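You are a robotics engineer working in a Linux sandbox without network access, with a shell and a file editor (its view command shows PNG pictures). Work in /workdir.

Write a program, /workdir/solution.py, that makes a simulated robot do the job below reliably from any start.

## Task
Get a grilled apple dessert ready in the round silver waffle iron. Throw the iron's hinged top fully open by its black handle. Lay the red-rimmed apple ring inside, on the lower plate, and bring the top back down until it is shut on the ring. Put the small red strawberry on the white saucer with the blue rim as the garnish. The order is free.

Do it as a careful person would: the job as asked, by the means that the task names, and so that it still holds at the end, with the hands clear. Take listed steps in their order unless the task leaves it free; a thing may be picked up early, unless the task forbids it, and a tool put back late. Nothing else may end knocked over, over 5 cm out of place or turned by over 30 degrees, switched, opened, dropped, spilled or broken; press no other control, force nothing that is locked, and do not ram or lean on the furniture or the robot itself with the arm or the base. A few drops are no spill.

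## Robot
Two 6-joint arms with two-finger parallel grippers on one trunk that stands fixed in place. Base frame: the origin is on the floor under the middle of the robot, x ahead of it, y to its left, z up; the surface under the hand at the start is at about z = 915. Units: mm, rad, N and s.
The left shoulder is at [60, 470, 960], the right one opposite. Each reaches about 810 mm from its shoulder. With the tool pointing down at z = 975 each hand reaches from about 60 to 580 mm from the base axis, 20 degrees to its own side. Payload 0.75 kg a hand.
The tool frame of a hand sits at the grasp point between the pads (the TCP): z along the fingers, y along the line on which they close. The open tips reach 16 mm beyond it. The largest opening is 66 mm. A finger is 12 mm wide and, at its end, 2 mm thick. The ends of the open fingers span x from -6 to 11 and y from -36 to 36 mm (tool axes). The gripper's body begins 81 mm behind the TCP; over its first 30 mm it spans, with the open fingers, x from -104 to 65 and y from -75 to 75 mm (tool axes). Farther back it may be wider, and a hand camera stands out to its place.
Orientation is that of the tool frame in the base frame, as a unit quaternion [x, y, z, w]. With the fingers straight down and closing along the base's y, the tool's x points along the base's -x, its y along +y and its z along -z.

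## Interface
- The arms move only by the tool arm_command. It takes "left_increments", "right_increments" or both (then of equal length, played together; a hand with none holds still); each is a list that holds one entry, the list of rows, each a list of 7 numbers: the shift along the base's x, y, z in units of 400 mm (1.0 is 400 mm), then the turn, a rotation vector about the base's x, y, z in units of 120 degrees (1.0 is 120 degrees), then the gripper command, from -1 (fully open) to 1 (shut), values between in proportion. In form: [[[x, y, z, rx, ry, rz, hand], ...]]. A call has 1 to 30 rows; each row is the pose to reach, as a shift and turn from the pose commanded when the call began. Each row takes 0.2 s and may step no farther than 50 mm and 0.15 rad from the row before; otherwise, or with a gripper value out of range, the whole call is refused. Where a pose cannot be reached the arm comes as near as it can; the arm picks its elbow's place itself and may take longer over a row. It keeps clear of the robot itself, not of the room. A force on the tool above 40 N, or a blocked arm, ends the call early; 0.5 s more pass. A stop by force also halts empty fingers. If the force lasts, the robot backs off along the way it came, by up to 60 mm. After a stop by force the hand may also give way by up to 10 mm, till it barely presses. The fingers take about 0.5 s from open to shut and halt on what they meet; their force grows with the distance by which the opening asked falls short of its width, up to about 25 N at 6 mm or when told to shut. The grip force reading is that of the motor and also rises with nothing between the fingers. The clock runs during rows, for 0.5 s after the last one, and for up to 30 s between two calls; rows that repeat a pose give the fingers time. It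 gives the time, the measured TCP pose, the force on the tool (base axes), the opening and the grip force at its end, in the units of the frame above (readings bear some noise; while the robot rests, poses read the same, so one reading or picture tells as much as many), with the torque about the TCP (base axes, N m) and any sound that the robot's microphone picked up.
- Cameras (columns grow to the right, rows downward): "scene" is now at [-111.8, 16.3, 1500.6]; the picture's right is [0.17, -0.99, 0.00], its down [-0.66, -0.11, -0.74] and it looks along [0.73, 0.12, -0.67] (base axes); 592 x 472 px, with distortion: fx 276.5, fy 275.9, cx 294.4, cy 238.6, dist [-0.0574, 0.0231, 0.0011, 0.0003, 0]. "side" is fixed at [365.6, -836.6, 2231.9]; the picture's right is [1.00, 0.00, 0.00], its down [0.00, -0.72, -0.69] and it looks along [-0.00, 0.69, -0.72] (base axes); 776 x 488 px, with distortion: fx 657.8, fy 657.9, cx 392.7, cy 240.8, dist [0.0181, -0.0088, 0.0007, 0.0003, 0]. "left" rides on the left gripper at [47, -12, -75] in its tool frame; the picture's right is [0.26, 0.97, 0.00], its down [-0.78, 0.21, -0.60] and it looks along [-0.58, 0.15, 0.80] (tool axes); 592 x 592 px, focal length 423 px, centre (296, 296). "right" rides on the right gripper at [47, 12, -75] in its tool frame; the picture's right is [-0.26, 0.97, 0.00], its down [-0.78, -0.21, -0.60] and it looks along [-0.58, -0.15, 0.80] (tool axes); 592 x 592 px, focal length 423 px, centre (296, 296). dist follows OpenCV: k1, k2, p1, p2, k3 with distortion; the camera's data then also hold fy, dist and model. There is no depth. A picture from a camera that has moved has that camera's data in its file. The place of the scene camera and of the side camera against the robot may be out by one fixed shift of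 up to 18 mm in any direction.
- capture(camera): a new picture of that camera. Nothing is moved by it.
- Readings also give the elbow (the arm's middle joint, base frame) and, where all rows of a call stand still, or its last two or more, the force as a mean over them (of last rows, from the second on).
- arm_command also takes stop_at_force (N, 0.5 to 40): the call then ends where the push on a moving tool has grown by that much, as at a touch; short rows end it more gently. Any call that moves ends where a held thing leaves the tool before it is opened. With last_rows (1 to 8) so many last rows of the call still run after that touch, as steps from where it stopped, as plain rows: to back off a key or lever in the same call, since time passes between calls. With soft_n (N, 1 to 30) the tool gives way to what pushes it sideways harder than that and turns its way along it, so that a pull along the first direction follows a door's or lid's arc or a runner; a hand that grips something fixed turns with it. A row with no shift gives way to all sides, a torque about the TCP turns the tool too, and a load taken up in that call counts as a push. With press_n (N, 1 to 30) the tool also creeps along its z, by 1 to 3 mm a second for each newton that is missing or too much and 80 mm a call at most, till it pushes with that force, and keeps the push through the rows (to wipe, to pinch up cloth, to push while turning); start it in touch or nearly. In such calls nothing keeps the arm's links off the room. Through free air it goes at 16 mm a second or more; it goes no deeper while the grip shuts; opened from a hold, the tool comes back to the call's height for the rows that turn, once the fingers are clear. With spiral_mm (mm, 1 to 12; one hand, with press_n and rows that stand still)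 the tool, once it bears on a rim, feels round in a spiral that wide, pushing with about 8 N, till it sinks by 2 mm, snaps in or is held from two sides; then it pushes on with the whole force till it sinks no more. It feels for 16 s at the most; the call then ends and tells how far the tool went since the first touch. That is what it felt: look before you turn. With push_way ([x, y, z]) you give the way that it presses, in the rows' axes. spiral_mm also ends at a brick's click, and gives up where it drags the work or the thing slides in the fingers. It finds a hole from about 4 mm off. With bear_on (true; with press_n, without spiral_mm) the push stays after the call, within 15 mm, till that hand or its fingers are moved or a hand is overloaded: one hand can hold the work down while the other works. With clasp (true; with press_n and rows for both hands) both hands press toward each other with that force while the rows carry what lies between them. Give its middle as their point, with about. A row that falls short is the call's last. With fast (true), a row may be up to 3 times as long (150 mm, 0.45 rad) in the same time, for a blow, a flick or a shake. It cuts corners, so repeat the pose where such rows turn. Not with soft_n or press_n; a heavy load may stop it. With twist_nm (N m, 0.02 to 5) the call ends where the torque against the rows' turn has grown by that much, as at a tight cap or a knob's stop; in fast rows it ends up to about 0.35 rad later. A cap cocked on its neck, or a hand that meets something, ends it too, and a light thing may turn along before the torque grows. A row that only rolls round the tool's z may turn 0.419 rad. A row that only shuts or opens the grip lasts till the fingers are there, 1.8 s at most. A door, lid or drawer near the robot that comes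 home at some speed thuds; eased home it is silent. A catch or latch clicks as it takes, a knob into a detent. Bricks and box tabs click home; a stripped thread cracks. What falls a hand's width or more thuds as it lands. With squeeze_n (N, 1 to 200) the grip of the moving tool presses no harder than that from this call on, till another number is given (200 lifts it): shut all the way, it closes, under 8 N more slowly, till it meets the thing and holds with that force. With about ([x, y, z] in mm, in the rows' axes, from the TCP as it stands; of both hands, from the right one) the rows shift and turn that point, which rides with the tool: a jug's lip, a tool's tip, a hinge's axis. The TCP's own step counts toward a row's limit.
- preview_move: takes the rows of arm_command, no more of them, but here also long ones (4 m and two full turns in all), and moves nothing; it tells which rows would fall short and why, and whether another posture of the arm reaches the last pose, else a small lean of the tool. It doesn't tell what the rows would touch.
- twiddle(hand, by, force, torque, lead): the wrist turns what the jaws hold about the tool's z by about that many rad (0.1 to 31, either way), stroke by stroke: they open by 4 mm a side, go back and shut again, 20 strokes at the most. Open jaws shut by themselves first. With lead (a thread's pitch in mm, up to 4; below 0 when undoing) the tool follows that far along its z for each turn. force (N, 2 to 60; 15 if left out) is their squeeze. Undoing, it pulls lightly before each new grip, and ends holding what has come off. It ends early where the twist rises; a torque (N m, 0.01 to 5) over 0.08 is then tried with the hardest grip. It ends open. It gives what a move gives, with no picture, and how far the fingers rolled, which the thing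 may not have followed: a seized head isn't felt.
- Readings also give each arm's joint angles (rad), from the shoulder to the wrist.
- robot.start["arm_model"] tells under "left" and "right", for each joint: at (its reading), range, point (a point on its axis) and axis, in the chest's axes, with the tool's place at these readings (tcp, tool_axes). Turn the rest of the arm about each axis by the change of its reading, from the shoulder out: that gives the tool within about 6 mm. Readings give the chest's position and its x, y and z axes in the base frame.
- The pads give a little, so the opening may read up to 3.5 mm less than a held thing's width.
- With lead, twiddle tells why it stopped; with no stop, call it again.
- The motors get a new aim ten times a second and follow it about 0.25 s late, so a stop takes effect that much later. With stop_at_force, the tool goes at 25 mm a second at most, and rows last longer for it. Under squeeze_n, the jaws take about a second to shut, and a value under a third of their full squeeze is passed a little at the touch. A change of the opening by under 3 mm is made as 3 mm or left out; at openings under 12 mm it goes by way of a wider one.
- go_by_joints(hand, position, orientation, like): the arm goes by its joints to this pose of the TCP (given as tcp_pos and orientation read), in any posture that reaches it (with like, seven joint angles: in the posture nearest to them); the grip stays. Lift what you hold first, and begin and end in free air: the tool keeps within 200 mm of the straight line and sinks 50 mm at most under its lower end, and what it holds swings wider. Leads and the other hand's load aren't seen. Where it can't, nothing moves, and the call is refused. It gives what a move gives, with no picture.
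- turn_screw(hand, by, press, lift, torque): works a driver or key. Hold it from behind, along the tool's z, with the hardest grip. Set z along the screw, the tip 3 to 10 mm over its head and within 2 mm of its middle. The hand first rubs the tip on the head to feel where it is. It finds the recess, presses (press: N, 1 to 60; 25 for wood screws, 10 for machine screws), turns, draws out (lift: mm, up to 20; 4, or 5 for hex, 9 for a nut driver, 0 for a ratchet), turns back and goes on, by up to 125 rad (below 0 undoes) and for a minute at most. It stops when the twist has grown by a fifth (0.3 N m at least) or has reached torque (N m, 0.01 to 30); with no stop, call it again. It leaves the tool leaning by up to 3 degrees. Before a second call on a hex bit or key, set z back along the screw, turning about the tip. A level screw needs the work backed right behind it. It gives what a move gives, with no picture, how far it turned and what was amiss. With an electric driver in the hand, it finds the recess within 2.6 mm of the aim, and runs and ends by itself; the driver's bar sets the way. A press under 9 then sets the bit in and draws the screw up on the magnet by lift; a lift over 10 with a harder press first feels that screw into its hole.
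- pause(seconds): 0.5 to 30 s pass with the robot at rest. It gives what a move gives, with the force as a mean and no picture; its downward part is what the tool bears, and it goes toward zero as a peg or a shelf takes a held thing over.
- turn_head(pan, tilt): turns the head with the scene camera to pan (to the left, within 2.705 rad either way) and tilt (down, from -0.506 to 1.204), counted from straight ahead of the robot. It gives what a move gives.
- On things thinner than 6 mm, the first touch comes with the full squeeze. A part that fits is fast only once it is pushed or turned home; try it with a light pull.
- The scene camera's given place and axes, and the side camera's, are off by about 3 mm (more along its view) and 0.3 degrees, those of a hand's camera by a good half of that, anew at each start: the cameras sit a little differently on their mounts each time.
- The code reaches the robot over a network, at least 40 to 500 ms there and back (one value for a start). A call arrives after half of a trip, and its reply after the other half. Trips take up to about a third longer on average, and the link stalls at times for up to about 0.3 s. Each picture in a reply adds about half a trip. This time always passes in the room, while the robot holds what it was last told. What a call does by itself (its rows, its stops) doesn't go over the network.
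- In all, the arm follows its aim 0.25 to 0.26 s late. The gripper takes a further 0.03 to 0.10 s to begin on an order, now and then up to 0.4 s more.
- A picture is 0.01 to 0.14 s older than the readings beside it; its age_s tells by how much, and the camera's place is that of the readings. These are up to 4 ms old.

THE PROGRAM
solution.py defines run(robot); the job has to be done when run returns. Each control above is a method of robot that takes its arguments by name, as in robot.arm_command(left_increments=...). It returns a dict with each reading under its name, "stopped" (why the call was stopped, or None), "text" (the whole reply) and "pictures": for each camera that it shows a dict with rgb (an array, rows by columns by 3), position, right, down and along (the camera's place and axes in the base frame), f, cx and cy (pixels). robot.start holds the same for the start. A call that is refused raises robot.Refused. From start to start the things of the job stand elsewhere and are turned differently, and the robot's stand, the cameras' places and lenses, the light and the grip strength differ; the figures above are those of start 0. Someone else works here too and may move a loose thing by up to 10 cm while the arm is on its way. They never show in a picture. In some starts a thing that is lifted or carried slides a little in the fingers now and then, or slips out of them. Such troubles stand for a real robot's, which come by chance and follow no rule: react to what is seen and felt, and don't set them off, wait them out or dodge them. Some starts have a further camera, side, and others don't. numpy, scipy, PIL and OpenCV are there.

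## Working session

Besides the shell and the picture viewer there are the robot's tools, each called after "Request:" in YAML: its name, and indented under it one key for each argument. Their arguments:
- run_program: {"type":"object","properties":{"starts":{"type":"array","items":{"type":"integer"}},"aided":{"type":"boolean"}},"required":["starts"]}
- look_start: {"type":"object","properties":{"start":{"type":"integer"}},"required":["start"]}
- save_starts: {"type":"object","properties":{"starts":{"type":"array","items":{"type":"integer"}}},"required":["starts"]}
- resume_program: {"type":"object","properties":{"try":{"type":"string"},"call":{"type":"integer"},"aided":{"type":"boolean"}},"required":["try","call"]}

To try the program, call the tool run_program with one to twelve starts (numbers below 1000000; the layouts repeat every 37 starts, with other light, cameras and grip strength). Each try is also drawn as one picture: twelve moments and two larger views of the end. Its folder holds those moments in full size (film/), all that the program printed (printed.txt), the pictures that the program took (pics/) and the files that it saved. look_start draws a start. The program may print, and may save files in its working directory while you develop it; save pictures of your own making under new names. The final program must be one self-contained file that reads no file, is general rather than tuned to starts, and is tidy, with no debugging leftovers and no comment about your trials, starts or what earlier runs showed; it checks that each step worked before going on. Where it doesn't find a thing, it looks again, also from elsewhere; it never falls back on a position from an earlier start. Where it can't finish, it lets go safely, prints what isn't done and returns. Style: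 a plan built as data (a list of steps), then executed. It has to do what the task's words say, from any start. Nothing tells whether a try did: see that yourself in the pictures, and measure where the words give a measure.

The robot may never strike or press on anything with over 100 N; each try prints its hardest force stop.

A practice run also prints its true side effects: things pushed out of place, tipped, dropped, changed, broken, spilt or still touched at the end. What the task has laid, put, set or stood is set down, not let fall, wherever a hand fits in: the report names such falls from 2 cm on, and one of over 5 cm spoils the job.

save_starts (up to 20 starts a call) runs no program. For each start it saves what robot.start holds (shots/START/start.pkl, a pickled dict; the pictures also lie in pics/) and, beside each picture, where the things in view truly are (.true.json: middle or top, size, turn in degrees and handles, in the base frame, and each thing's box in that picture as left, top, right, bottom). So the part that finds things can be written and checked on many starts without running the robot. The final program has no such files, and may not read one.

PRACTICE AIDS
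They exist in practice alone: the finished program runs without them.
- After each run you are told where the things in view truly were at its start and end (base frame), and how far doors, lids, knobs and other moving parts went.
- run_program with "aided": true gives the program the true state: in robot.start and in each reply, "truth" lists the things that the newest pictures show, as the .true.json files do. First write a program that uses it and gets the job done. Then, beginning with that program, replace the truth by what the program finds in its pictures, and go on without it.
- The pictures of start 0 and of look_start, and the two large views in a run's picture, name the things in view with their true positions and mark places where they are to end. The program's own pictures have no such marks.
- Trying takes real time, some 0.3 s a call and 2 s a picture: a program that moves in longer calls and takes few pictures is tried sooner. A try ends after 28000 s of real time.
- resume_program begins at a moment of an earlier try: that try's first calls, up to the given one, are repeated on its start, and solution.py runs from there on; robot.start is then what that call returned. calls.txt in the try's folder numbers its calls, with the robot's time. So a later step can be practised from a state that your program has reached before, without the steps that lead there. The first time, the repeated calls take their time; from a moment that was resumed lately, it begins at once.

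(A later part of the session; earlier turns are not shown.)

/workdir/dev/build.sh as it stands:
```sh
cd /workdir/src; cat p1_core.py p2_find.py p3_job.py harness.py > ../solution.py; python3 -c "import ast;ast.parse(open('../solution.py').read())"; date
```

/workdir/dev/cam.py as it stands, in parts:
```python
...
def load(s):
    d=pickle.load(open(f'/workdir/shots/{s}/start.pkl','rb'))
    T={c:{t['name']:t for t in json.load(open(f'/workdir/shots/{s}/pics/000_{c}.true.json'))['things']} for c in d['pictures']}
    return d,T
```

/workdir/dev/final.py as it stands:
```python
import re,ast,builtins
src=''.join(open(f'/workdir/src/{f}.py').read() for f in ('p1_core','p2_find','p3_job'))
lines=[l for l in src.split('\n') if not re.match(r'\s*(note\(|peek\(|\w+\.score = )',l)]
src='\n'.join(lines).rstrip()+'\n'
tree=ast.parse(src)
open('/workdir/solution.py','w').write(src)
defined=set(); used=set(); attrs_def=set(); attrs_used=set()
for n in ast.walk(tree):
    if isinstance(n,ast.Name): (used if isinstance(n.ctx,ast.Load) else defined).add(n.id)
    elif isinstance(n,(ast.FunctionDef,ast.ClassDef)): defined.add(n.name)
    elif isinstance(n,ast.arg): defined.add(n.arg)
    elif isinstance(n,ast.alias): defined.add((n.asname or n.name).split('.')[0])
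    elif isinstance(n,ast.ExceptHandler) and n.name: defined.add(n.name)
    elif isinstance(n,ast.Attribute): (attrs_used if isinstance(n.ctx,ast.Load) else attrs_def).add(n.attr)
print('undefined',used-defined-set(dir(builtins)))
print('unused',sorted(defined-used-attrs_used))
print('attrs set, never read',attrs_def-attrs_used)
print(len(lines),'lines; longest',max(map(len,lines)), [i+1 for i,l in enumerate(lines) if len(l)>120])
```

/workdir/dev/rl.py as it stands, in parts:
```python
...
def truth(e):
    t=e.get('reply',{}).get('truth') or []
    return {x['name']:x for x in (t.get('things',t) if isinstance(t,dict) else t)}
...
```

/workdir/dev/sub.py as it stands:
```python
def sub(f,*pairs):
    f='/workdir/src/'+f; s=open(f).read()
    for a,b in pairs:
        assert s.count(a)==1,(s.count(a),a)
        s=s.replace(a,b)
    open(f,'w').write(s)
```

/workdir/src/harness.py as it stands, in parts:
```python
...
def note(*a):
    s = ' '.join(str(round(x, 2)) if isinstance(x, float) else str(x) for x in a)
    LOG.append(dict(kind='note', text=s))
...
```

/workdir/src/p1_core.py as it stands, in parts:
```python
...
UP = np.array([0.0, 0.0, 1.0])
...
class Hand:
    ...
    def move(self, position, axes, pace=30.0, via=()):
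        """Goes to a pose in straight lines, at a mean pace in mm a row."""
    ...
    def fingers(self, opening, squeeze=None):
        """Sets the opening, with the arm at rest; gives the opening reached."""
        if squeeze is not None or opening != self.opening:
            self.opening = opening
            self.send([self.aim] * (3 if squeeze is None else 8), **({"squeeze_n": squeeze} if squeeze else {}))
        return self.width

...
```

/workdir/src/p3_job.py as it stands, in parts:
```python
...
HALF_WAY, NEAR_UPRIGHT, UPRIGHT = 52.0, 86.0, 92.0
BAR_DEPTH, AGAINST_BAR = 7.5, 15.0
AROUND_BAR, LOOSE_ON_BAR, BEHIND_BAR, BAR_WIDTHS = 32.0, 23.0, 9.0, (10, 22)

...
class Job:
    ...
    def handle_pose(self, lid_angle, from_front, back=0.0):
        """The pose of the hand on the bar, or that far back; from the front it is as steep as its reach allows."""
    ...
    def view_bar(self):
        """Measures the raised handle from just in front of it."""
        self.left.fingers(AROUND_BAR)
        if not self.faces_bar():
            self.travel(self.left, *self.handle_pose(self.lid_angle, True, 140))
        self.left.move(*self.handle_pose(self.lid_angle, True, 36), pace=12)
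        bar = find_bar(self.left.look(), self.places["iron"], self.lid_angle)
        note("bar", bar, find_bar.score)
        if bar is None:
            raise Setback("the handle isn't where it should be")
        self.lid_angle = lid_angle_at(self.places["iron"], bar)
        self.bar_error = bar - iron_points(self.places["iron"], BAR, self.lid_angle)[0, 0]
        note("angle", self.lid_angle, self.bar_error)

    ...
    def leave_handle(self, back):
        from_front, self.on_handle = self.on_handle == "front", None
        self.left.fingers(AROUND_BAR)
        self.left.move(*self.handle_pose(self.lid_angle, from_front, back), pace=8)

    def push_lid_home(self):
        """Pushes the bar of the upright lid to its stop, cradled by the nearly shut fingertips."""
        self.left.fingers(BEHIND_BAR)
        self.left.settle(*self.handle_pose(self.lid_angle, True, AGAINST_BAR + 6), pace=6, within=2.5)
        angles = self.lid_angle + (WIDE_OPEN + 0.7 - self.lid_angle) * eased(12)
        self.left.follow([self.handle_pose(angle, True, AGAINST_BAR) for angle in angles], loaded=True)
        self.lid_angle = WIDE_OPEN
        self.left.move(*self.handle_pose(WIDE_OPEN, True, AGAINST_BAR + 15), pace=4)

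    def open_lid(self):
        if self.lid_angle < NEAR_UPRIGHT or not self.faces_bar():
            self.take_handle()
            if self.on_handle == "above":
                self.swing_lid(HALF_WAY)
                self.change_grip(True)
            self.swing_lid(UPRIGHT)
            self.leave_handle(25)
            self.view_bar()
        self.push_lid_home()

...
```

View /workdir/dev/m1.png

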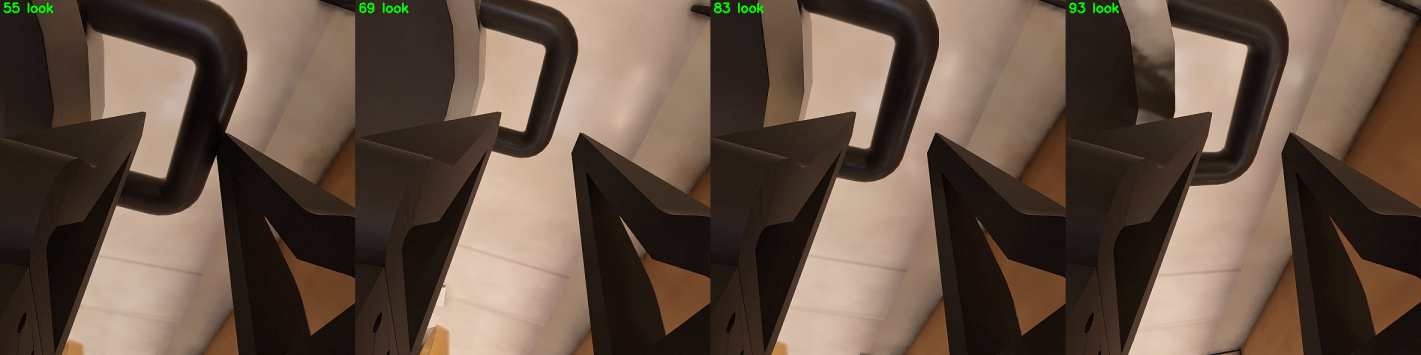

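```bash
cd /workdir/dev; cat > e.py <<'EOF'
from sub import sub
sub('p3_job.py',
('BAR_WIDTHS = 32.0, 23.0','BAR_WIDTHS = 38.0, 23.0'),
('BAR_DEPTH, AGAINST_BAR = 7.5, 15.0','BAR_DEPTH, AGAINST_BAR, CLEAR_OF_BAR = 7.5, 15.0, 36.0'),
('self.handle_pose(self.lid_angle, True, 36), pace=12)','self.handle_pose(self.lid_angle, True, CLEAR_OF_BAR), pace=12)'),
('''        from_front, self.on_handle = self.on_handle == "front", None
        self.left.fingers(AROUND_BAR)
        self.left.move(*self.handle_pose(self.lid_angle, from_front, back), pace=8)
''','''        """Lets go of the bar and backs off, a little upward, lest the sagging hand draw it along."""
        position, axes = self.handle_pose(self.lid_angle, self.on_handle == "front", back)
        self.on_handle = None
        self.left.fingers(AROUND_BAR)
        self.left.move(position + 4 * UP, axes, pace=8)
'''),
('''        self.left.fingers(BEHIND_BAR)
''','''        self.left.move(*self.handle_pose(self.lid_angle, True, CLEAR_OF_BAR), pace=8)
        self.left.fingers(BEHIND_BAR)
'''),
('self.leave_handle(25)','self.leave_handle(CLEAR_OF_BAR)'),
)
EOF
python3 e.py; sh build.sh
```

```text
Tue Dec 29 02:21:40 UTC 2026
```

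Request:
run_program:
  starts: [118,72,57,40]
  aided: true

```text
start 118: the program ran to its end; ended at 246 s after 104 calls; force stops 0; side effects: none; picture: runs/020_start118/film.png
truly, at the start (base frame, mm): waffle iron lid middle [593.0, 360.0, 1001.0], turned to -0.0 degrees (shut 0.0, open 100.0); apple ring middle [491.0, 69.0, 919.0], turned 43.0 degrees; hulled strawberry middle [356.0, 90.0, 930.0], turned 44.0 degrees; china saucer middle [418.0, -288.0, 927.0], turned -80.0 degrees; waffle iron power button middle [471.0, 382.0, 940.0], slid to -0.0 (shut 0.0, open 3.0); waffle iron middle [603.0, 360.0, 957.0], turned -90.0 degrees; corn cup middle [637.0, -391.0, 953.0], turned -140.0 degrees; frother start button middle [656.0, -610.0, 946.0], slid to -0.0 (shut 0.0, open 3.0)
truly, at the end (base frame, mm): waffle iron lid middle [592.0, 360.0, 1001.0], turned to -0.0 degrees (shut 0.0, open 100.0); apple ring middle [604.0, 360.0, 970.0], turned 82.0 degrees; hulled strawberry middle [414.0, -290.0, 939.0], turned 8.0 degrees; china saucer middle [418.0, -288.0, 927.0], turned -80.0 degrees; waffle iron power button middle [470.0, 383.0, 940.0], slid to -0.0 (shut 0.0, open 3.0)
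truly, parts that move: waffle iron lid turns from 0 (shut) to 100 (open) degrees: -0 at the start, -0 to 100 on the way, -0 at the end; waffle iron power button slides from 0 (shut) to 3 (open) mm: -0 at the start, -0 to -0 on the way, -0 at the end; frother start button slides from 0 (shut) to 3 (open) mm: -0 at the start, -0 to -0 on the way, -0 at the end; popper power button slides from 0 (shut) to 3 (open) mm: -0 at the start, -0 to -0 on the way, -0 at the end; candle drawer slides from 0 (shut) to 384 (open) mm: 0 at the start, 0 to 0 on the way, 0 at the end; spice drawer slides from 0 (shut) to 384 (open) mm: 0 at the start, 0 to 0 on the way, 0 at the end; popper hood turns from 0 (shut) to 110 (open) degrees: -0 at the start, -0 to -0 on the way, -0 at the end
The dessert is ready.

start 72: the program ran to its end; ended at 298 s after 156 calls; force stops 0; side effects: none; picture: runs/020_start72/film.png
truly, at the start (base frame, mm): waffle iron lid middle [593.0, 360.0, 1001.0], turned to -0.0 degrees (shut 0.0, open 100.0); apple ring middle [558.0, 152.0, 919.0], turned -29.0 degrees; hulled strawberry middle [359.0, 74.0, 930.0], turned 81.0 degrees; china saucer middle [484.0, -53.0, 927.0], turned 19.0 degrees; waffle iron power button middle [471.0, 382.0, 940.0], slid to -0.0 (shut 0.0, open 3.0); waffle iron middle [603.0, 360.0, 957.0], turned -90.0 degrees; corn cup middle [637.0, -391.0, 953.0], turned -140.0 degrees; frother start button middle [656.0, -610.0, 946.0], slid to -0.0 (shut 0.0, open 3.0); spice drawer middle [540.0, -475.0, 777.0], slid to 0.0 (shut 0.0, open 384.0)
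truly, at the end (base frame, mm): waffle iron lid middle [592.0, 360.0, 1001.0], turned to -0.0 degrees (shut 0.0, open 100.0); apple ring middle [607.0, 359.0, 970.0], turned -30.0 degrees; hulled strawberry middle [484.0, -54.0, 939.0], turned 64.0 degrees; china saucer middle [484.0, -53.0, 927.0], turned 19.0 degrees; waffle iron power button middle [470.0, 385.0, 940.0], slid to -0.0 (shut 0.0, open 3.0)
truly, parts that move: waffle iron lid turns from 0 (shut) to 100 (open) degrees: -0 at the start, -0 to 100 on the way, -0 at the end; waffle iron power button slides from 0 (shut) to 3 (open) mm: -0 at the start, -0 to -0 on the way, -0 at the end; frother start button slides from 0 (shut) to 3 (open) mm: -0 at the start, -0 to -0 on the way, -0 at the end; spice drawer slides from 0 (shut) to 384 (open) mm: 0 at the start, 0 to 0 on the way, 0 at the end; popper power button slides from 0 (shut) to 3 (open) mm: -0 at the start, -0 to -0 on the way, -0 at the end; candle drawer slides from 0 (shut) to 384 (open) mm: 0 at the start, 0 to 0 on the way, 0 at the end; popper hood turns from 0 (shut) to 110 (open) degrees: -0 at the start, -0 to -0 on the way, -0 at the end
The dessert is ready.

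start 57: the program ran to its end; ended at 257 s after 119 calls; force stops 0; side effects: none; picture: runs/020_start57/film.png
truly, at the start (base frame, mm): waffle iron lid middle [543.0, 410.0, 1001.0], turned to -0.0 degrees (shut 0.0, open 100.0); apple ring middle [320.0, 187.0, 919.0], turned 21.0 degrees; hulled strawberry middle [460.0, 64.0, 930.0], turned 72.0 degrees; china saucer middle [436.0, -74.0, 927.0], turned -60.0 degrees; waffle iron power button middle [421.0, 432.0, 940.0], slid to -0.0 (shut 0.0, open 3.0); waffle iron middle [553.0, 410.0, 957.0], turned -90.0 degrees; frother start button middle [606.0, -560.0, 946.0], slid to -0.0 (shut 0.0, open 3.0); corn cup middle [587.0, -341.0, 953.0], turned -140.0 degrees; spice drawer middle [490.0, -425.0, 777.0], slid to 0.0 (shut 0.0, open 384.0); frother jug middle [680.0, -585.0, 1005.0], turned -90.0 degrees; milk frother middle [666.0, -560.0, 929.0], turned -90.0 degrees; candle drawer middle [490.0, 325.0, 777.0], slid to 0.0 (shut 0.0, open 384.0)
truly, at the end (base frame, mm): waffle iron lid middle [543.0, 410.0, 1001.0], turned to -0.0 degrees (shut 0.0, open 100.0); apple ring middle [553.0, 411.0, 970.0], turned 49.0 degrees; hulled strawberry middle [434.0, -72.0, 939.0], turned 62.0 degrees; china saucer middle [436.0, -74.0, 927.0], turned -60.0 degrees; waffle iron power button middle [421.0, 432.0, 940.0], slid to -0.0 (shut 0.0, open 3.0); waffle iron middle [553.0, 410.0, 957.0], turned -90.0 degrees
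truly, parts that move: waffle iron lid turns from 0 (shut) to 100 (open) degrees: -0 at the start, -0 to 100 on the way, -0 at the end; waffle iron power button slides from 0 (shut) to 3 (open) mm: -0 at the start, -0 to -0 on the way, -0 at the end; frother start button slides from 0 (shut) to 3 (open) mm: -0 at the start, -0 to -0 on the way, -0 at the end; spice drawer slides from 0 (shut) to 384 (open) mm: 0 at the start, 0 to 0 on the way, 0 at the end; candle drawer slides from 0 (shut) to 384 (open) mm: 0 at the start, 0 to 0 on the way, 0 at the end; popper power button slides from 0 (shut) to 3 (open) mm: -0 at the start, -0 to -0 on the way, -0 at the end; popper hood turns from 0 (shut) to 110 (open) degrees: -0 at the start, -0 to -0 on the way, -0 at the end
The dessert is ready.

start 40: the program ran to its end; ended at 218 s after 107 calls; force stops 0; side effects: none; picture: runs/020_start40/film.png
truly, at the start (base frame, mm): waffle iron lid middle [543.0, 610.0, 1001.0], turned to -0.0 degrees (shut 0.0, open 100.0); apple ring middle [474.0, 285.0, 919.0], turned 92.0 degrees; hulled strawberry middle [283.0, 144.0, 930.0], turned -104.0 degrees; china saucer middle [460.0, 86.0, 927.0], turned -69.0 degrees; waffle iron power button middle [421.0, 632.0, 940.0], slid to -0.0 (shut 0.0, open 3.0); waffle iron middle [553.0, 610.0, 957.0], turned -90.0 degrees; frother start button middle [606.0, -360.0, 946.0], slid to -0.0 (shut 0.0, open 3.0); frother jug middle [680.0, -385.0, 1005.0], turned -90.0 degrees; candle drawer middle [490.0, 525.0, 777.0], slid to 0.0 (shut 0.0, open 384.0); kettle switch middle [603.0, -697.0, 953.0], turned to 0.0 degrees (shut 0.0, open 14.0); kettle lid middle [701.0, -645.0, 1130.0], turned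 to -0.0 degrees (shut 0.0, open 82.0); milk frother middle [666.0, -360.0, 929.0], turned -90.0 degrees
truly, at the end (base frame, mm): waffle iron lid middle [543.0, 610.0, 1001.0], turned to -0.0 degrees (shut 0.0, open 100.0); apple ring middle [550.0, 609.0, 970.0], turned 141.0 degrees; hulled strawberry middle [462.0, 83.0, 939.0], turned -91.0 degrees; china saucer middle [460.0, 86.0, 927.0], turned -69.0 degrees; waffle iron power button middle [421.0, 632.0, 940.0], slid to -0.0 (shut 0.0, open 3.0); waffle iron middle [553.0, 610.0, 957.0], turned -90.0 degrees
truly, parts that move: waffle iron lid turns from 0 (shut) to 100 (open) degrees: -0 at the start, -0 to 100 on the way, -0 at the end; waffle iron power button slides from 0 (shut) to 3 (open) mm: -0 at the start, -0 to -0 on the way, -0 at the end; frother start button slides from 0 (shut) to 3 (open) mm: -0 at the start, -0 to -0 on the way, -0 at the end; candle drawer slides from 0 (shut) to 384 (open) mm: 0 at the start, 0 to 0 on the way, 0 at the end; kettle switch turns from 0 (shut) to 14 (open) degrees: 0 at the start, 0 to 0 on the way, 0 at the end; kettle lid turns from 0 (shut) to 82 (open) degrees: -0 at the start, -0 to -0 on the way, -0 at the end; popper power button slides from 0 (shut) to 3 (open) mm: -0 at the start, -0 to -0 on the way, -0 at the end; popper hood turns from 0 (shut) to 110 (open) degrees: -0 at the start, -0 to -0 on the way, -0 at the end
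The dessert is ready.
```

```bash
cd /workdir/dev; python3 final.py; python3 rep.py 20; python3 - <<'EOF'
from rl import *
for f in sorted(glob.glob('/workdir/runs/020_start*')):
    n,s=f.split('/')[-1].split('_start')
    L=pickle.load(open(f+'/log.pkl','rb'))
    i=[k for k,e in enumerate(L) if e['kind']=='note' and e['text'].startswith('angle')][0]
    print(n,s,[truth(L[k]).get('waffle iron lid',{}).get('now') for k in range(i-6,i+9) if 'reply' in L[k]],L[i]['text'])
EOF
```

```text
undefined set()
unused ['_', '__init__', 'run']
attrs set, never read set()
1280 lines; longest 120 []
020_start118 F27 irontilt1 drops[('h', 1, 1, 1), ('a', 0, 0, 0)] looks[4, 13] bar [17.8, 16.6, 15.5, 14.1, 17.8, 17.8, 15.5, 15.5]
    9:garnish right 26 | 40:button 0.4 249.9 | 55:angle 89.5 0.1 -1.4 2.6 | 67:angle 100.6 1.2 -2. 6.  | 88:trial -52 59.2 59.2 | 95:lid shows 50 50 | 114:angle 99.5 0.2 -1.1 1.9
020_start40 F23 irontilt1 drops[('h', 0, 0, 0), ('a', 0, -1, 0)] looks[3, 14] bar [17.8, 17.8, 17.8, 14.8, 17.8, 17.8, 17.8, 17.8]
    9:garnish left 12 | 42:button 1.1 | 57:angle 90.0 0.2 1.9 1.7 | 70:angle 100.0 0.3 2.3 1.8 | 93:trial -33 58.8 58.8 | 101:lid shows 34 34 | 120:angle 99.7 0.2 1. -0.1
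020_start57 F25 irontilt1 drops[('h', 0, 1, 0), ('a', 0, 0, 0)] looks[4, 14] bar [17.8, 17.8, 17.8, 17.2, 17.8, 17.8, 17.8, 17.8]
    9:garnish left 34 | 46:button 0.5 | 63:angle 91.3 -0.2 0.7 -1.2 | 76:angle 100.8 -0.2 -0.2 -0.8 | 99:trial -57 54.0 54.0 | 108:trial -39 58.3 58.3 | 115:lid shows 51 51 | 133:angle 99.9 -0.4 -1.5 -2. 
020_start72 F32 irontilt2 drops[('h', 0, 0, 1), ('a', 0, 0, 0)] looks[4, 19] bar [17.5, 15.1, 15.6, 13.9, 17.5, 13.9, 17.8, 15.6]
    12:garnish right 24 | 45:button 2.0 187.7 535.4 | 61:angle 89.0 0. -0.8 1.  | 74:angle 99.2 0.3 -2.3 1.5 | 97:trial -42 54.5 54.5 | 106:trial -24 55.2 55.2 | 115:trial -33 54.7 54.7 | 127:trial -15 53.8 53.8 | 139:trial -37 53.0 52.8 | 148:trial -19 58.8 58.8 | 155:lid shows 51 51 | 173:angle 99.5 0.4 -1. 1.1
020 118 [89.3, 89.4, 89.4, 89.4, 89.4, 89.4, 89.4, 89.6, 89.7, 89.7, 100.0, 100.0, 100.0] angle 89.5 [ 0.1 -1.4  2.6]
020 40 [90.3, 90.3, 90.3, 90.3, 90.3, 90.3, 90.3, 90.3, 90.3, 90.3, 90.3, 100.0, 100.0] angle 90.0 [0.2 1.9 1.7]
020 57 [91.0, 91.1, 91.1, 91.1, 91.1, 91.1, 91.1, 91.1, 91.2, 91.2, 91.2, 100.0, 100.0] angle 91.3 [-0.2  0.7 -1.2]
020 72 [89.8, 89.8, 89.8, 89.8, 89.8, 89.8, 89.8, 89.8, 89.9, 89.9, 89.9, 100.0, 100.0] angle 89.0 [ 0.  -0.8  1. ]
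```

```bash
cd /workdir; cp solution.py dev/final_v2.py; grep -c "note(\|HARNESS" solution.py
```

```text
0
```

Request:
run_program:
  starts: [123,124,125,126,127,128,129,130,131,132,133,134]

```text
start 123: the program ran to its end; ended at 262 s after 118 calls; force stops 0; side effects: none; picture: runs/021_start123/film.png
truly, at the start (base frame, mm): waffle iron lid middle [543.0, 310.0, 1001.0], turned to -0.0 degrees (shut 0.0, open 100.0); apple ring middle [482.0, 20.0, 919.0], turned 78.0 degrees; hulled strawberry middle [355.0, -74.0, 930.0], turned -156.0 degrees; china saucer middle [396.0, -303.0, 927.0], turned -134.0 degrees; waffle iron power button middle [421.0, 332.0, 940.0], slid to -0.0 (shut 0.0, open 3.0); corn cup middle [587.0, -441.0, 953.0], turned -140.0 degrees; waffle iron middle [553.0, 310.0, 957.0], turned -90.0 degrees; frother start button middle [606.0, -660.0, 946.0], slid to -0.0 (shut 0.0, open 3.0); spice drawer middle [490.0, -525.0, 777.0], slid to 0.0 (shut 0.0, open 384.0)
truly, at the end (base frame, mm): waffle iron lid middle [543.0, 310.0, 1001.0], turned to -0.0 degrees (shut 0.0, open 100.0); apple ring middle [556.0, 311.0, 970.0], turned 116.0 degrees; hulled strawberry middle [397.0, -302.0, 939.0], turned 177.0 degrees; china saucer middle [396.0, -303.0, 927.0], turned -134.0 degrees; waffle iron power button middle [421.0, 332.0, 940.0], slid to -0.0 (shut 0.0, open 3.0)
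truly, parts that move: waffle iron lid turns from 0 (shut) to 100 (open) degrees: -0 at the start, -0 to 100 on the way, -0 at the end; waffle iron power button slides from 0 (shut) to 3 (open) mm: -0 at the start, -0 to -0 on the way, -0 at the end; frother start button slides from 0 (shut) to 3 (open) mm: -0 at the start, -0 to -0 on the way, -0 at the end; spice drawer slides from 0 (shut) to 384 (open) mm: 0 at the start, 0 to 0 on the way, 0 at the end; popper power button slides from 0 (shut) to 3 (open) mm: -0 at the start, -0 to -0 on the way, -0 at the end; popper hood turns from 0 (shut) to 110 (open) degrees: -0 at the start, -0 to -0 on the way, -0 at the end; candle drawer slides from 0 (shut) to 384 (open) mm: 0 at the start, 0 to 0 on the way, 0 at the end
The dessert is ready.

start 124: the program ran to its end; ended at 247 s after 112 calls; force stops 0; side effects: none; picture: runs/021_start124/film.png
truly, at the start (base frame, mm): waffle iron lid middle [543.0, 310.0, 1001.0], turned to -0.0 degrees (shut 0.0, open 100.0); apple ring middle [308.0, -35.0, 919.0], turned -77.0 degrees; hulled strawberry middle [424.0, -24.0, 930.0], turned -64.0 degrees; china saucer middle [425.0, -287.0, 927.0], turned 8.0 degrees; waffle iron power button middle [421.0, 332.0, 940.0], slid to -0.0 (shut 0.0, open 3.0); corn cup middle [587.0, -441.0, 953.0], turned -140.0 degrees; waffle iron middle [553.0, 310.0, 957.0], turned -90.0 degrees; frother start button middle [606.0, -660.0, 946.0], slid to -0.0 (shut 0.0, open 3.0); spice drawer middle [490.0, -525.0, 777.0], slid to 0.0 (shut 0.0, open 384.0)
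truly, at the end (base frame, mm): waffle iron lid middle [543.0, 310.0, 1001.0], turned to -0.0 degrees (shut 0.0, open 100.0); apple ring middle [554.0, 310.0, 970.0], turned -38.0 degrees; hulled strawberry middle [427.0, -286.0, 939.0], turned -88.0 degrees; china saucer middle [425.0, -287.0, 927.0], turned 8.0 degrees; waffle iron power button middle [421.0, 332.0, 940.0], slid to -0.0 (shut 0.0, open 3.0)
truly, parts that move: waffle iron lid turns from 0 (shut) to 100 (open) degrees: -0 at the start, -0 to 100 on the way, -0 at the end; waffle iron power button slides from 0 (shut) to 3 (open) mm: -0 at the start, -0 to -0 on the way, -0 at the end; frother start button slides from 0 (shut) to 3 (open) mm: -0 at the start, -0 to -0 on the way, -0 at the end; spice drawer slides from 0 (shut) to 384 (open) mm: 0 at the start, 0 to 0 on the way, 0 at the end; popper power button slides from 0 (shut) to 3 (open) mm: -0 at the start, -0 to -0 on the way, -0 at the end; popper hood turns from 0 (shut) to 110 (open) degrees: -0 at the start, -0 to -0 on the way, -0 at the end; candle drawer slides from 0 (shut) to 384 (open) mm: 0 at the start, 0 to 0 on the way, 0 at the end
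The dessert is ready.

start 125: the program ran to its end; ended at 224 s after 115 calls; force stops 0; side effects: none; picture: runs/021_start125/film.png
truly, at the start (base frame, mm): waffle iron lid middle [543.0, 310.0, 1001.0], turned to -0.0 degrees (shut 0.0, open 100.0); apple ring middle [364.0, 11.0, 919.0], turned 118.0 degrees; hulled strawberry middle [488.0, -29.0, 930.0], turned -147.0 degrees; china saucer middle [362.0, -186.0, 927.0], turned -66.0 degrees; waffle iron power button middle [421.0, 332.0, 940.0], slid to -0.0 (shut 0.0, open 3.0); corn cup middle [587.0, -441.0, 953.0], turned -140.0 degrees; waffle iron middle [553.0, 310.0, 957.0], turned -90.0 degrees; frother start button middle [606.0, -660.0, 946.0], slid to -0.0 (shut 0.0, open 3.0); spice drawer middle [490.0, -525.0, 777.0], slid to 0.0 (shut 0.0, open 384.0)
truly, at the end (base frame, mm): waffle iron lid middle [543.0, 310.0, 1001.0], turned to -0.0 degrees (shut 0.0, open 100.0); apple ring middle [552.0, 312.0, 970.0], turned 145.0 degrees; hulled strawberry middle [363.0, -187.0, 939.0], turned -149.0 degrees; china saucer middle [362.0, -186.0, 927.0], turned -66.0 degrees; waffle iron power button middle [421.0, 333.0, 940.0], slid to -0.0 (shut 0.0, open 3.0)
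truly, parts that move: waffle iron lid turns from 0 (shut) to 100 (open) degrees: -0 at the start, -0 to 100 on the way, -0 at the end; waffle iron power button slides from 0 (shut) to 3 (open) mm: -0 at the start, -0 to -0 on the way, -0 at the end; frother start button slides from 0 (shut) to 3 (open) mm: -0 at the start, -0 to -0 on the way, -0 at the end; spice drawer slides from 0 (shut) to 384 (open) mm: 0 at the start, 0 to 0 on the way, 0 at the end; popper power button slides from 0 (shut) to 3 (open) mm: -0 at the start, -0 to -0 on the way, -0 at the end; popper hood turns from 0 (shut) to 110 (open) degrees: -0 at the start, -0 to -0 on the way, -0 at the end; candle drawer slides from 0 (shut) to 384 (open) mm: 0 at the start, 0 to 0 on the way, 0 at the end
The dessert is ready.

start 126: the program ran to its end; ended at 249 s after 121 calls; force stops 0; side effects: none; picture: runs/021_start126/film.png
truly, at the start (base frame, mm): waffle iron lid middle [543.0, 210.0, 1001.0], turned to -0.0 degrees (shut 0.0, open 100.0); apple ring middle [308.0, -96.0, 919.0], turned -61.0 degrees; hulled strawberry middle [392.0, -152.0, 930.0], turned -3.0 degrees; china saucer middle [461.0, -359.0, 927.0], turned -39.0 degrees; waffle iron power button middle [421.0, 232.0, 940.0], slid to -0.0 (shut 0.0, open 3.0); corn cup middle [587.0, -541.0, 953.0], turned -140.0 degrees; waffle iron middle [553.0, 210.0, 957.0], turned -90.0 degrees; popper power button middle [654.0, -308.0, 984.0], slid to -0.0 (shut 0.0, open 3.0); stand mixer beater middle [570.0, 800.0, 1046.0], turned to 0.0 degrees (shut 0.0, open 180.0); mixer bowl middle [570.0, 782.0, 1031.0], turned -90.0 degrees
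truly, at the end (base frame, mm): waffle iron lid middle [543.0, 210.0, 1001.0], turned to -0.0 degrees (shut 0.0, open 100.0); apple ring middle [553.0, 211.0, 970.0], turned -15.0 degrees; hulled strawberry middle [469.0, -359.0, 939.0], turned -30.0 degrees; china saucer middle [461.0, -359.0, 927.0], turned -39.0 degrees; waffle iron power button middle [421.0, 233.0, 940.0], slid to -0.0 (shut 0.0, open 3.0); corn cup middle [587.0, -541.0, 953.0], turned -140.0 degrees
truly, parts that move: waffle iron lid turns from 0 (shut) to 100 (open) degrees: -0 at the start, -0 to 100 on the way, -0 at the end; waffle iron power button slides from 0 (shut) to 3 (open) mm: -0 at the start, -0 to -0 on the way, -0 at the end; popper power button slides from 0 (shut) to 3 (open) mm: -0 at the start, -0 to -0 on the way, -0 at the end; stand mixer beater turns from 0 (shut) to 180 (open) degrees: 0 at the start, 0 to 0 on the way, 0 at the end; popper hood turns from 0 (shut) to 110 (open) degrees: -0 at the start, -0 to -0 on the way, -0 at the end; candle drawer slides from 0 (shut) to 384 (open) mm: 0 at the start, 0 to 0 on the way, 0 at the end; spice drawer slides from 0 (shut) to 384 (open) mm: 0 at the start, 0 to 0 on the way, 0 at the end; frother start button slides from 0 (shut) to 3 (open) mm: -0 at the start, -0 to -0 on the way, -0 at the end
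The dessert is ready.

start 127: the program ran to its end; ended at 258 s after 111 calls; force stops 0; side effects: none; picture: runs/021_start127/film.png
truly, at the start (base frame, mm): waffle iron lid middle [543.0, 360.0, 1001.0], turned to -0.0 degrees (shut 0.0, open 100.0); apple ring middle [313.0, 222.0, 919.0], turned -101.0 degrees; hulled strawberry middle [306.0, 50.0, 930.0], turned -36.0 degrees; china saucer middle [404.0, -297.0, 927.0], turned 10.0 degrees; waffle iron power button middle [421.0, 382.0, 940.0], slid to -0.0 (shut 0.0, open 3.0); waffle iron middle [553.0, 360.0, 957.0], turned -90.0 degrees; corn cup middle [587.0, -391.0, 953.0], turned -140.0 degrees; frother start button middle [606.0, -610.0, 946.0], slid to -0.0 (shut 0.0, open 3.0); spice drawer middle [490.0, -475.0, 777.0], slid to 0.0 (shut 0.0, open 384.0); frother jug middle [680.0, -635.0, 1005.0], turned -90.0 degrees
truly, at the end (base frame, mm): waffle iron lid middle [543.0, 360.0, 1001.0], turned to -0.0 degrees (shut 0.0, open 100.0); apple ring middle [554.0, 361.0, 970.0], turned -73.0 degrees; hulled strawberry middle [405.0, -294.0, 939.0], turned -75.0 degrees; china saucer middle [404.0, -297.0, 927.0], turned 10.0 degrees; waffle iron power button middle [421.0, 382.0, 940.0], slid to -0.0 (shut 0.0, open 3.0); waffle iron middle [553.0, 360.0, 957.0], turned -90.0 degrees; frother start button middle [606.0, -610.0, 946.0], slid to -0.0 (shut 0.0, open 3.0)
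truly, parts that move: waffle iron lid turns from 0 (shut) to 100 (open) degrees: -0 at the start, -0 to 100 on the way, -0 at the end; waffle iron power button slides from 0 (shut) to 3 (open) mm: -0 at the start, -0 to -0 on the way, -0 at the end; frother start button slides from 0 (shut) to 3 (open) mm: -0 at the start, -0 to -0 on the way, -0 at the end; spice drawer slides from 0 (shut) to 384 (open) mm: 0 at the start, 0 to 0 on the way, 0 at the end; popper power button slides from 0 (shut) to 3 (open) mm: -0 at the start, -0 to -0 on the way, -0 at the end; candle drawer slides from 0 (shut) to 384 (open) mm: 0 at the start, 0 to 0 on the way, 0 at the end; popper hood turns from 0 (shut) to 110 (open) degrees: -0 at the start, -0 to -0 on the way, -0 at the end
The dessert is ready.

start 128: the program ran to its end; ended at 443 s after 226 calls; force stops 0; side effects: none; picture: runs/021_start128/film.png
truly, at the start (base frame, mm): waffle iron lid middle [543.0, 410.0, 1001.0], turned to -0.0 degrees (shut 0.0, open 100.0); apple ring middle [366.0, 190.0, 919.0], turned -145.0 degrees; hulled strawberry middle [447.0, 42.0, 930.0], turned -176.0 degrees; china saucer middle [385.0, -170.0, 927.0], turned 134.0 degrees; waffle iron power button middle [421.0, 432.0, 940.0], slid to -0.0 (shut 0.0, open 3.0); waffle iron middle [553.0, 410.0, 957.0], turned -90.0 degrees; frother start button middle [606.0, -560.0, 946.0], slid to -0.0 (shut 0.0, open 3.0); corn cup middle [587.0, -341.0, 953.0], turned -140.0 degrees; spice drawer middle [490.0, -425.0, 777.0], slid to 0.0 (shut 0.0, open 384.0); frother jug middle [680.0, -585.0, 1005.0], turned -90.0 degrees; milk frother middle [666.0, -560.0, 929.0], turned -90.0 degrees; candle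 drawer middle [490.0, 325.0, 777.0], slid to 0.0 (shut 0.0, open 384.0)
truly, at the end (base frame, mm): waffle iron lid middle [544.0, 410.0, 1001.0], turned to -0.0 degrees (shut 0.0, open 100.0); apple ring middle [552.0, 410.0, 970.0], turned -165.0 degrees; hulled strawberry middle [386.0, -171.0, 939.0], turned 174.0 degrees; china saucer middle [385.0, -170.0, 927.0], turned 134.0 degrees; waffle iron power button middle [421.0, 432.0, 940.0], slid to -0.0 (shut 0.0, open 3.0); waffle iron middle [553.0, 410.0, 957.0], turned -90.0 degrees; frother start button middle [606.0, -560.0, 946.0], slid to -0.0 (shut 0.0, open 3.0)
truly, parts that move: waffle iron lid turns from 0 (shut) to 100 (open) degrees: -0 at the start, -0 to 100 on the way, -0 at the end; waffle iron power button slides from 0 (shut) to 3 (open) mm: -0 at the start, -0 to -0 on the way, -0 at the end; frother start button slides from 0 (shut) to 3 (open) mm: -0 at the start, -0 to -0 on the way, -0 at the end; spice drawer slides from 0 (shut) to 384 (open) mm: 0 at the start, 0 to 0 on the way, 0 at the end; candle drawer slides from 0 (shut) to 384 (open) mm: 0 at the start, 0 to 0 on the way, 0 at the end; popper power button slides from 0 (shut) to 3 (open) mm: -0 at the start, -0 to -0 on the way, -0 at the end; popper hood turns from 0 (shut) to 110 (open) degrees: -0 at the start, -0 to -0 on the way, -0 at the end
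To lay the ring on the plate: the left arm was stopped: stopped in row 15 (left hand): the held thing left the tool; the commanded pose is now the measured one
While getting clear: the apple ring isn't in the fingers
To lay the ring on the plate: the left arm was stopped: stopped in row 10 (left hand): the held thing left the tool; the commanded pose is now the measured one
While getting clear: the apple ring isn't in the fingers
The dessert is ready.

start 129: the program ran to its end; ended at 227 s after 116 calls; force stops 0; side effects: none; picture: runs/021_start129/film.png
truly, at the start (base frame, mm): waffle iron lid middle [593.0, 360.0, 1001.0], turned to -0.0 degrees (shut 0.0, open 100.0); apple ring middle [410.0, 175.0, 919.0], turned 121.0 degrees; hulled strawberry middle [382.0, -28.0, 930.0], turned -48.0 degrees; china saucer middle [527.0, -152.0, 927.0], turned -64.0 degrees; waffle iron power button middle [471.0, 382.0, 940.0], slid to -0.0 (shut 0.0, open 3.0); waffle iron middle [603.0, 360.0, 957.0], turned -90.0 degrees; corn cup middle [637.0, -391.0, 953.0], turned -140.0 degrees; frother start button middle [656.0, -610.0, 946.0], slid to -0.0 (shut 0.0, open 3.0)
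truly, at the end (base frame, mm): waffle iron lid middle [593.0, 360.0, 1001.0], turned to -0.0 degrees (shut 0.0, open 100.0); apple ring middle [604.0, 362.0, 970.0], turned 145.0 degrees; hulled strawberry middle [528.0, -154.0, 939.0], turned -68.0 degrees; china saucer middle [527.0, -152.0, 927.0], turned -64.0 degrees; waffle iron power button middle [471.0, 382.0, 940.0], slid to -0.0 (shut 0.0, open 3.0)
truly, parts that move: waffle iron lid turns from 0 (shut) to 100 (open) degrees: -0 at the start, -0 to 100 on the way, -0 at the end; waffle iron power button slides from 0 (shut) to 3 (open) mm: -0 at the start, -0 to -0 on the way, -0 at the end; frother start button slides from 0 (shut) to 3 (open) mm: -0 at the start, -0 to -0 on the way, -0 at the end; popper power button slides from 0 (shut) to 3 (open) mm: -0 at the start, -0 to -0 on the way, -0 at the end; candle drawer slides from 0 (shut) to 384 (open) mm: 0 at the start, 0 to 0 on the way, 0 at the end; popper hood turns from 0 (shut) to 110 (open) degrees: -0 at the start, -0 to -0 on the way, -0 at the end; spice drawer slides from 0 (shut) to 384 (open) mm: 0 at the start, 0 to 0 on the way, 0 at the end
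The dessert is ready.

start 130: the program ran to its end; ended at 246 s after 125 calls; force stops 0; side effects: none; picture: runs/021_start130/film.png
truly, at the start (base frame, mm): waffle iron lid middle [543.0, 260.0, 1001.0], turned to -0.0 degrees (shut 0.0, open 100.0); apple ring middle [453.0, -134.0, 919.0], turned 92.0 degrees; hulled strawberry middle [387.0, -48.0, 930.0], turned -152.0 degrees; china saucer middle [363.0, -311.0, 927.0], turned 55.0 degrees; waffle iron power button middle [421.0, 282.0, 940.0], slid to -0.0 (shut 0.0, open 3.0); corn cup middle [587.0, -491.0, 953.0], turned -140.0 degrees; waffle iron middle [553.0, 260.0, 957.0], turned -90.0 degrees; spice drawer middle [490.0, -575.0, 777.0], slid to 0.0 (shut 0.0, open 384.0); frother start button middle [606.0, -710.0, 946.0], slid to -0.0 (shut 0.0, open 3.0); popper power button middle [654.0, -258.0, 984.0], slid to -0.0 (shut 0.0, open 3.0)
truly, at the end (base frame, mm): waffle iron lid middle [543.0, 260.0, 1001.0], turned to -0.0 degrees (shut 0.0, open 100.0); apple ring middle [557.0, 258.0, 970.0], turned 134.0 degrees; hulled strawberry middle [366.0, -310.0, 939.0], turned -177.0 degrees; china saucer middle [363.0, -311.0, 927.0], turned 55.0 degrees; waffle iron power button middle [421.0, 282.0, 940.0], slid to -0.0 (shut 0.0, open 3.0); corn cup middle [587.0, -491.0, 953.0], turned -140.0 degrees
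truly, parts that move: waffle iron lid turns from 0 (shut) to 100 (open) degrees: -0 at the start, -0 to 100 on the way, -0 at the end; waffle iron power button slides from 0 (shut) to 3 (open) mm: -0 at the start, -0 to -0 on the way, -0 at the end; spice drawer slides from 0 (shut) to 384 (open) mm: 0 at the start, 0 to 0 on the way, 0 at the end; frother start button slides from 0 (shut) to 3 (open) mm: -0 at the start, -0 to -0 on the way, -0 at the end; popper power button slides from 0 (shut) to 3 (open) mm: -0 at the start, -0 to -0 on the way, -0 at the end; candle drawer slides from 0 (shut) to 384 (open) mm: 0 at the start, 0 to 0 on the way, 0 at the end; popper hood turns from 0 (shut) to 110 (open) degrees: -0 at the start, -0 to -0 on the way, -0 at the end
The dessert is ready.

start 131: the program ran to its end; ended at 229 s after 117 calls; force stops 0; side effects: none; picture: runs/021_start131/film.png
truly, at the start (base frame, mm): waffle iron lid middle [543.0, 410.0, 1001.0], turned to -0.0 degrees (shut 0.0, open 100.0); apple ring middle [320.0, 187.0, 919.0], turned 21.0 degrees; hulled strawberry middle [460.0, 64.0, 930.0], turned 72.0 degrees; china saucer middle [436.0, -74.0, 927.0], turned -60.0 degrees; waffle iron power button middle [421.0, 432.0, 940.0], slid to -0.0 (shut 0.0, open 3.0); waffle iron middle [553.0, 410.0, 957.0], turned -90.0 degrees; frother start button middle [606.0, -560.0, 946.0], slid to -0.0 (shut 0.0, open 3.0); corn cup middle [587.0, -341.0, 953.0], turned -140.0 degrees; spice drawer middle [490.0, -425.0, 777.0], slid to 0.0 (shut 0.0, open 384.0); frother jug middle [680.0, -585.0, 1005.0], turned -90.0 degrees; milk frother middle [666.0, -560.0, 929.0], turned -90.0 degrees; candle drawer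 middle [490.0, 325.0, 777.0], slid to 0.0 (shut 0.0, open 384.0)
truly, at the end (base frame, mm): waffle iron lid middle [543.0, 410.0, 1001.0], turned to -0.0 degrees (shut 0.0, open 100.0); apple ring middle [554.0, 410.0, 970.0], turned 51.0 degrees; hulled strawberry middle [434.0, -72.0, 939.0], turned 62.0 degrees; china saucer middle [436.0, -74.0, 927.0], turned -60.0 degrees; waffle iron power button middle [421.0, 432.0, 940.0], slid to -0.0 (shut 0.0, open 3.0); waffle iron middle [553.0, 410.0, 957.0], turned -90.0 degrees
truly, parts that move: waffle iron lid turns from 0 (shut) to 100 (open) degrees: -0 at the start, -0 to 100 on the way, -0 at the end; waffle iron power button slides from 0 (shut) to 3 (open) mm: -0 at the start, -0 to -0 on the way, -0 at the end; frother start button slides from 0 (shut) to 3 (open) mm: -0 at the start, -0 to -0 on the way, -0 at the end; spice drawer slides from 0 (shut) to 384 (open) mm: 0 at the start, 0 to 0 on the way, 0 at the end; candle drawer slides from 0 (shut) to 384 (open) mm: 0 at the start, 0 to 0 on the way, 0 at the end; popper power button slides from 0 (shut) to 3 (open) mm: -0 at the start, -0 to -0 on the way, -0 at the end; popper hood turns from 0 (shut) to 110 (open) degrees: -0 at the start, -0 to -0 on the way, -0 at the end
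The dessert is ready.

start 132: the program ran to its end; ended at 224 s after 112 calls; force stops 0; side effects: none; picture: runs/021_start132/film.png
truly, at the start (base frame, mm): waffle iron lid middle [593.0, 460.0, 1001.0], turned to -0.0 degrees (shut 0.0, open 100.0); apple ring middle [376.0, 194.0, 919.0], turned 173.0 degrees; hulled strawberry middle [389.0, 57.0, 930.0], turned 69.0 degrees; china saucer middle [537.0, -83.0, 927.0], turned -107.0 degrees; waffle iron power button middle [471.0, 482.0, 940.0], slid to -0.0 (shut 0.0, open 3.0); waffle iron middle [603.0, 460.0, 957.0], turned -90.0 degrees; frother start button middle [656.0, -510.0, 946.0], slid to -0.0 (shut 0.0, open 3.0); corn cup middle [637.0, -291.0, 953.0], turned -140.0 degrees
truly, at the end (base frame, mm): waffle iron lid middle [593.0, 460.0, 1001.0], turned to -0.0 degrees (shut 0.0, open 100.0); apple ring middle [602.0, 460.0, 970.0], turned -159.0 degrees; hulled strawberry middle [527.0, -76.0, 939.0], turned 52.0 degrees; china saucer middle [537.0, -83.0, 927.0], turned -107.0 degrees; waffle iron power button middle [471.0, 482.0, 940.0], slid to -0.0 (shut 0.0, open 3.0)
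truly, parts that move: waffle iron lid turns from 0 (shut) to 100 (open) degrees: -0 at the start, -0 to 100 on the way, -0 at the end; waffle iron power button slides from 0 (shut) to 3 (open) mm: -0 at the start, -0 to -0 on the way, -0 at the end; frother start button slides from 0 (shut) to 3 (open) mm: -0 at the start, -0 to -0 on the way, -0 at the end; popper power button slides from 0 (shut) to 3 (open) mm: -0 at the start, -0 to -0 on the way, -0 at the end; popper hood turns from 0 (shut) to 110 (open) degrees: -0 at the start, -0 to -0 on the way, -0 at the end; candle drawer slides from 0 (shut) to 384 (open) mm: 0 at the start, 0 to 0 on the way, 0 at the end; spice drawer slides from 0 (shut) to 384 (open) mm: 0 at the start, 0 to 0 on the way, 0 at the end
The dessert is ready.

start 133: the program ran to its end; ended at 269 s after 145 calls; force stops 0; side effects: none; picture: runs/021_start133/film.png
truly, at the start (base frame, mm): waffle iron lid middle [543.0, 210.0, 1001.0], turned to -0.0 degrees (shut 0.0, open 100.0); apple ring middle [411.0, 49.0, 919.0], turned -10.0 degrees; hulled strawberry middle [337.0, -156.0, 930.0], turned -136.0 degrees; china saucer middle [409.0, -367.0, 927.0], turned 48.0 degrees; waffle iron power button middle [421.0, 232.0, 940.0], slid to -0.0 (shut 0.0, open 3.0); corn cup middle [587.0, -541.0, 953.0], turned -140.0 degrees; waffle iron middle [553.0, 210.0, 957.0], turned -90.0 degrees; popper power button middle [654.0, -308.0, 984.0], slid to -0.0 (shut 0.0, open 3.0); mixer bowl middle [570.0, 782.0, 1031.0], turned -90.0 degrees
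truly, at the end (base frame, mm): waffle iron lid middle [543.0, 210.0, 1001.0], turned to -0.0 degrees (shut 0.0, open 100.0); apple ring middle [558.0, 211.0, 970.0], turned 26.0 degrees; hulled strawberry middle [409.0, -368.0, 939.0], turned -168.0 degrees; china saucer middle [409.0, -367.0, 927.0], turned 48.0 degrees; waffle iron power button middle [421.0, 232.0, 940.0], slid to -0.0 (shut 0.0, open 3.0); corn cup middle [587.0, -541.0, 953.0], turned -140.0 degrees
truly, parts that move: waffle iron lid turns from 0 (shut) to 100 (open) degrees: -0 at the start, -0 to 100 on the way, -0 at the end; waffle iron power button slides from 0 (shut) to 3 (open) mm: -0 at the start, -0 to -0 on the way, -0 at the end; popper power button slides from 0 (shut) to 3 (open) mm: -0 at the start, -0 to -0 on the way, -0 at the end; popper hood turns from 0 (shut) to 110 (open) degrees: -0 at the start, -0 to -0 on the way, -0 at the end; candle drawer slides from 0 (shut) to 384 (open) mm: 0 at the start, 0 to 0 on the way, 0 at the end; spice drawer slides from 0 (shut) to 384 (open) mm: 0 at the start, 0 to 0 on the way, 0 at the end; frother start button slides from 0 (shut) to 3 (open) mm: -0 at the start, -0 to -0 on the way, -0 at the end
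The dessert is ready.

start 134: the program ran to its end; ended at 221 s after 115 calls; force stops 0; side effects: none; picture: runs/021_start134/film.png
truly, at the start (base frame, mm): waffle iron lid middle [543.0, 310.0, 1001.0], turned to -0.0 degrees (shut 0.0, open 100.0); apple ring middle [416.0, 77.0, 919.0], turned 16.0 degrees; hulled strawberry middle [465.0, -90.0, 930.0], turned 103.0 degrees; china saucer middle [353.0, -288.0, 927.0], turned 173.0 degrees; waffle iron power button middle [421.0, 332.0, 940.0], slid to -0.0 (shut 0.0, open 3.0); corn cup middle [587.0, -441.0, 953.0], turned -140.0 degrees; waffle iron middle [553.0, 310.0, 957.0], turned -90.0 degrees; frother start button middle [606.0, -660.0, 946.0], slid to -0.0 (shut 0.0, open 3.0); spice drawer middle [490.0, -525.0, 777.0], slid to 0.0 (shut 0.0, open 384.0)
truly, at the end (base frame, mm): waffle iron lid middle [543.0, 310.0, 1001.0], turned to -0.0 degrees (shut 0.0, open 100.0); apple ring middle [555.0, 312.0, 970.0], turned 37.0 degrees; hulled strawberry middle [358.0, -284.0, 939.0], turned 91.0 degrees; china saucer middle [353.0, -288.0, 927.0], turned 173.0 degrees; waffle iron power button middle [421.0, 332.0, 940.0], slid to -0.0 (shut 0.0, open 3.0)
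truly, parts that move: waffle iron lid turns from 0 (shut) to 100 (open) degrees: -0 at the start, -0 to 100 on the way, -0 at the end; waffle iron power button slides from 0 (shut) to 3 (open) mm: -0 at the start, -0 to -0 on the way, -0 at the end; frother start button slides from 0 (shut) to 3 (open) mm: -0 at the start, -0 to -0 on the way, -0 at the end; spice drawer slides from 0 (shut) to 384 (open) mm: 0 at the start, 0 to 0 on the way, 0 at the end; popper power button slides from 0 (shut) to 3 (open) mm: -0 at the start, -0 to -0 on the way, -0 at the end; popper hood turns from 0 (shut) to 110 (open) degrees: -0 at the start, -0 to -0 on the way, -0 at the end; candle drawer slides from 0 (shut) to 384 (open) mm: 0 at the start, 0 to 0 on the way, 0 at the end
The dessert is ready.
```

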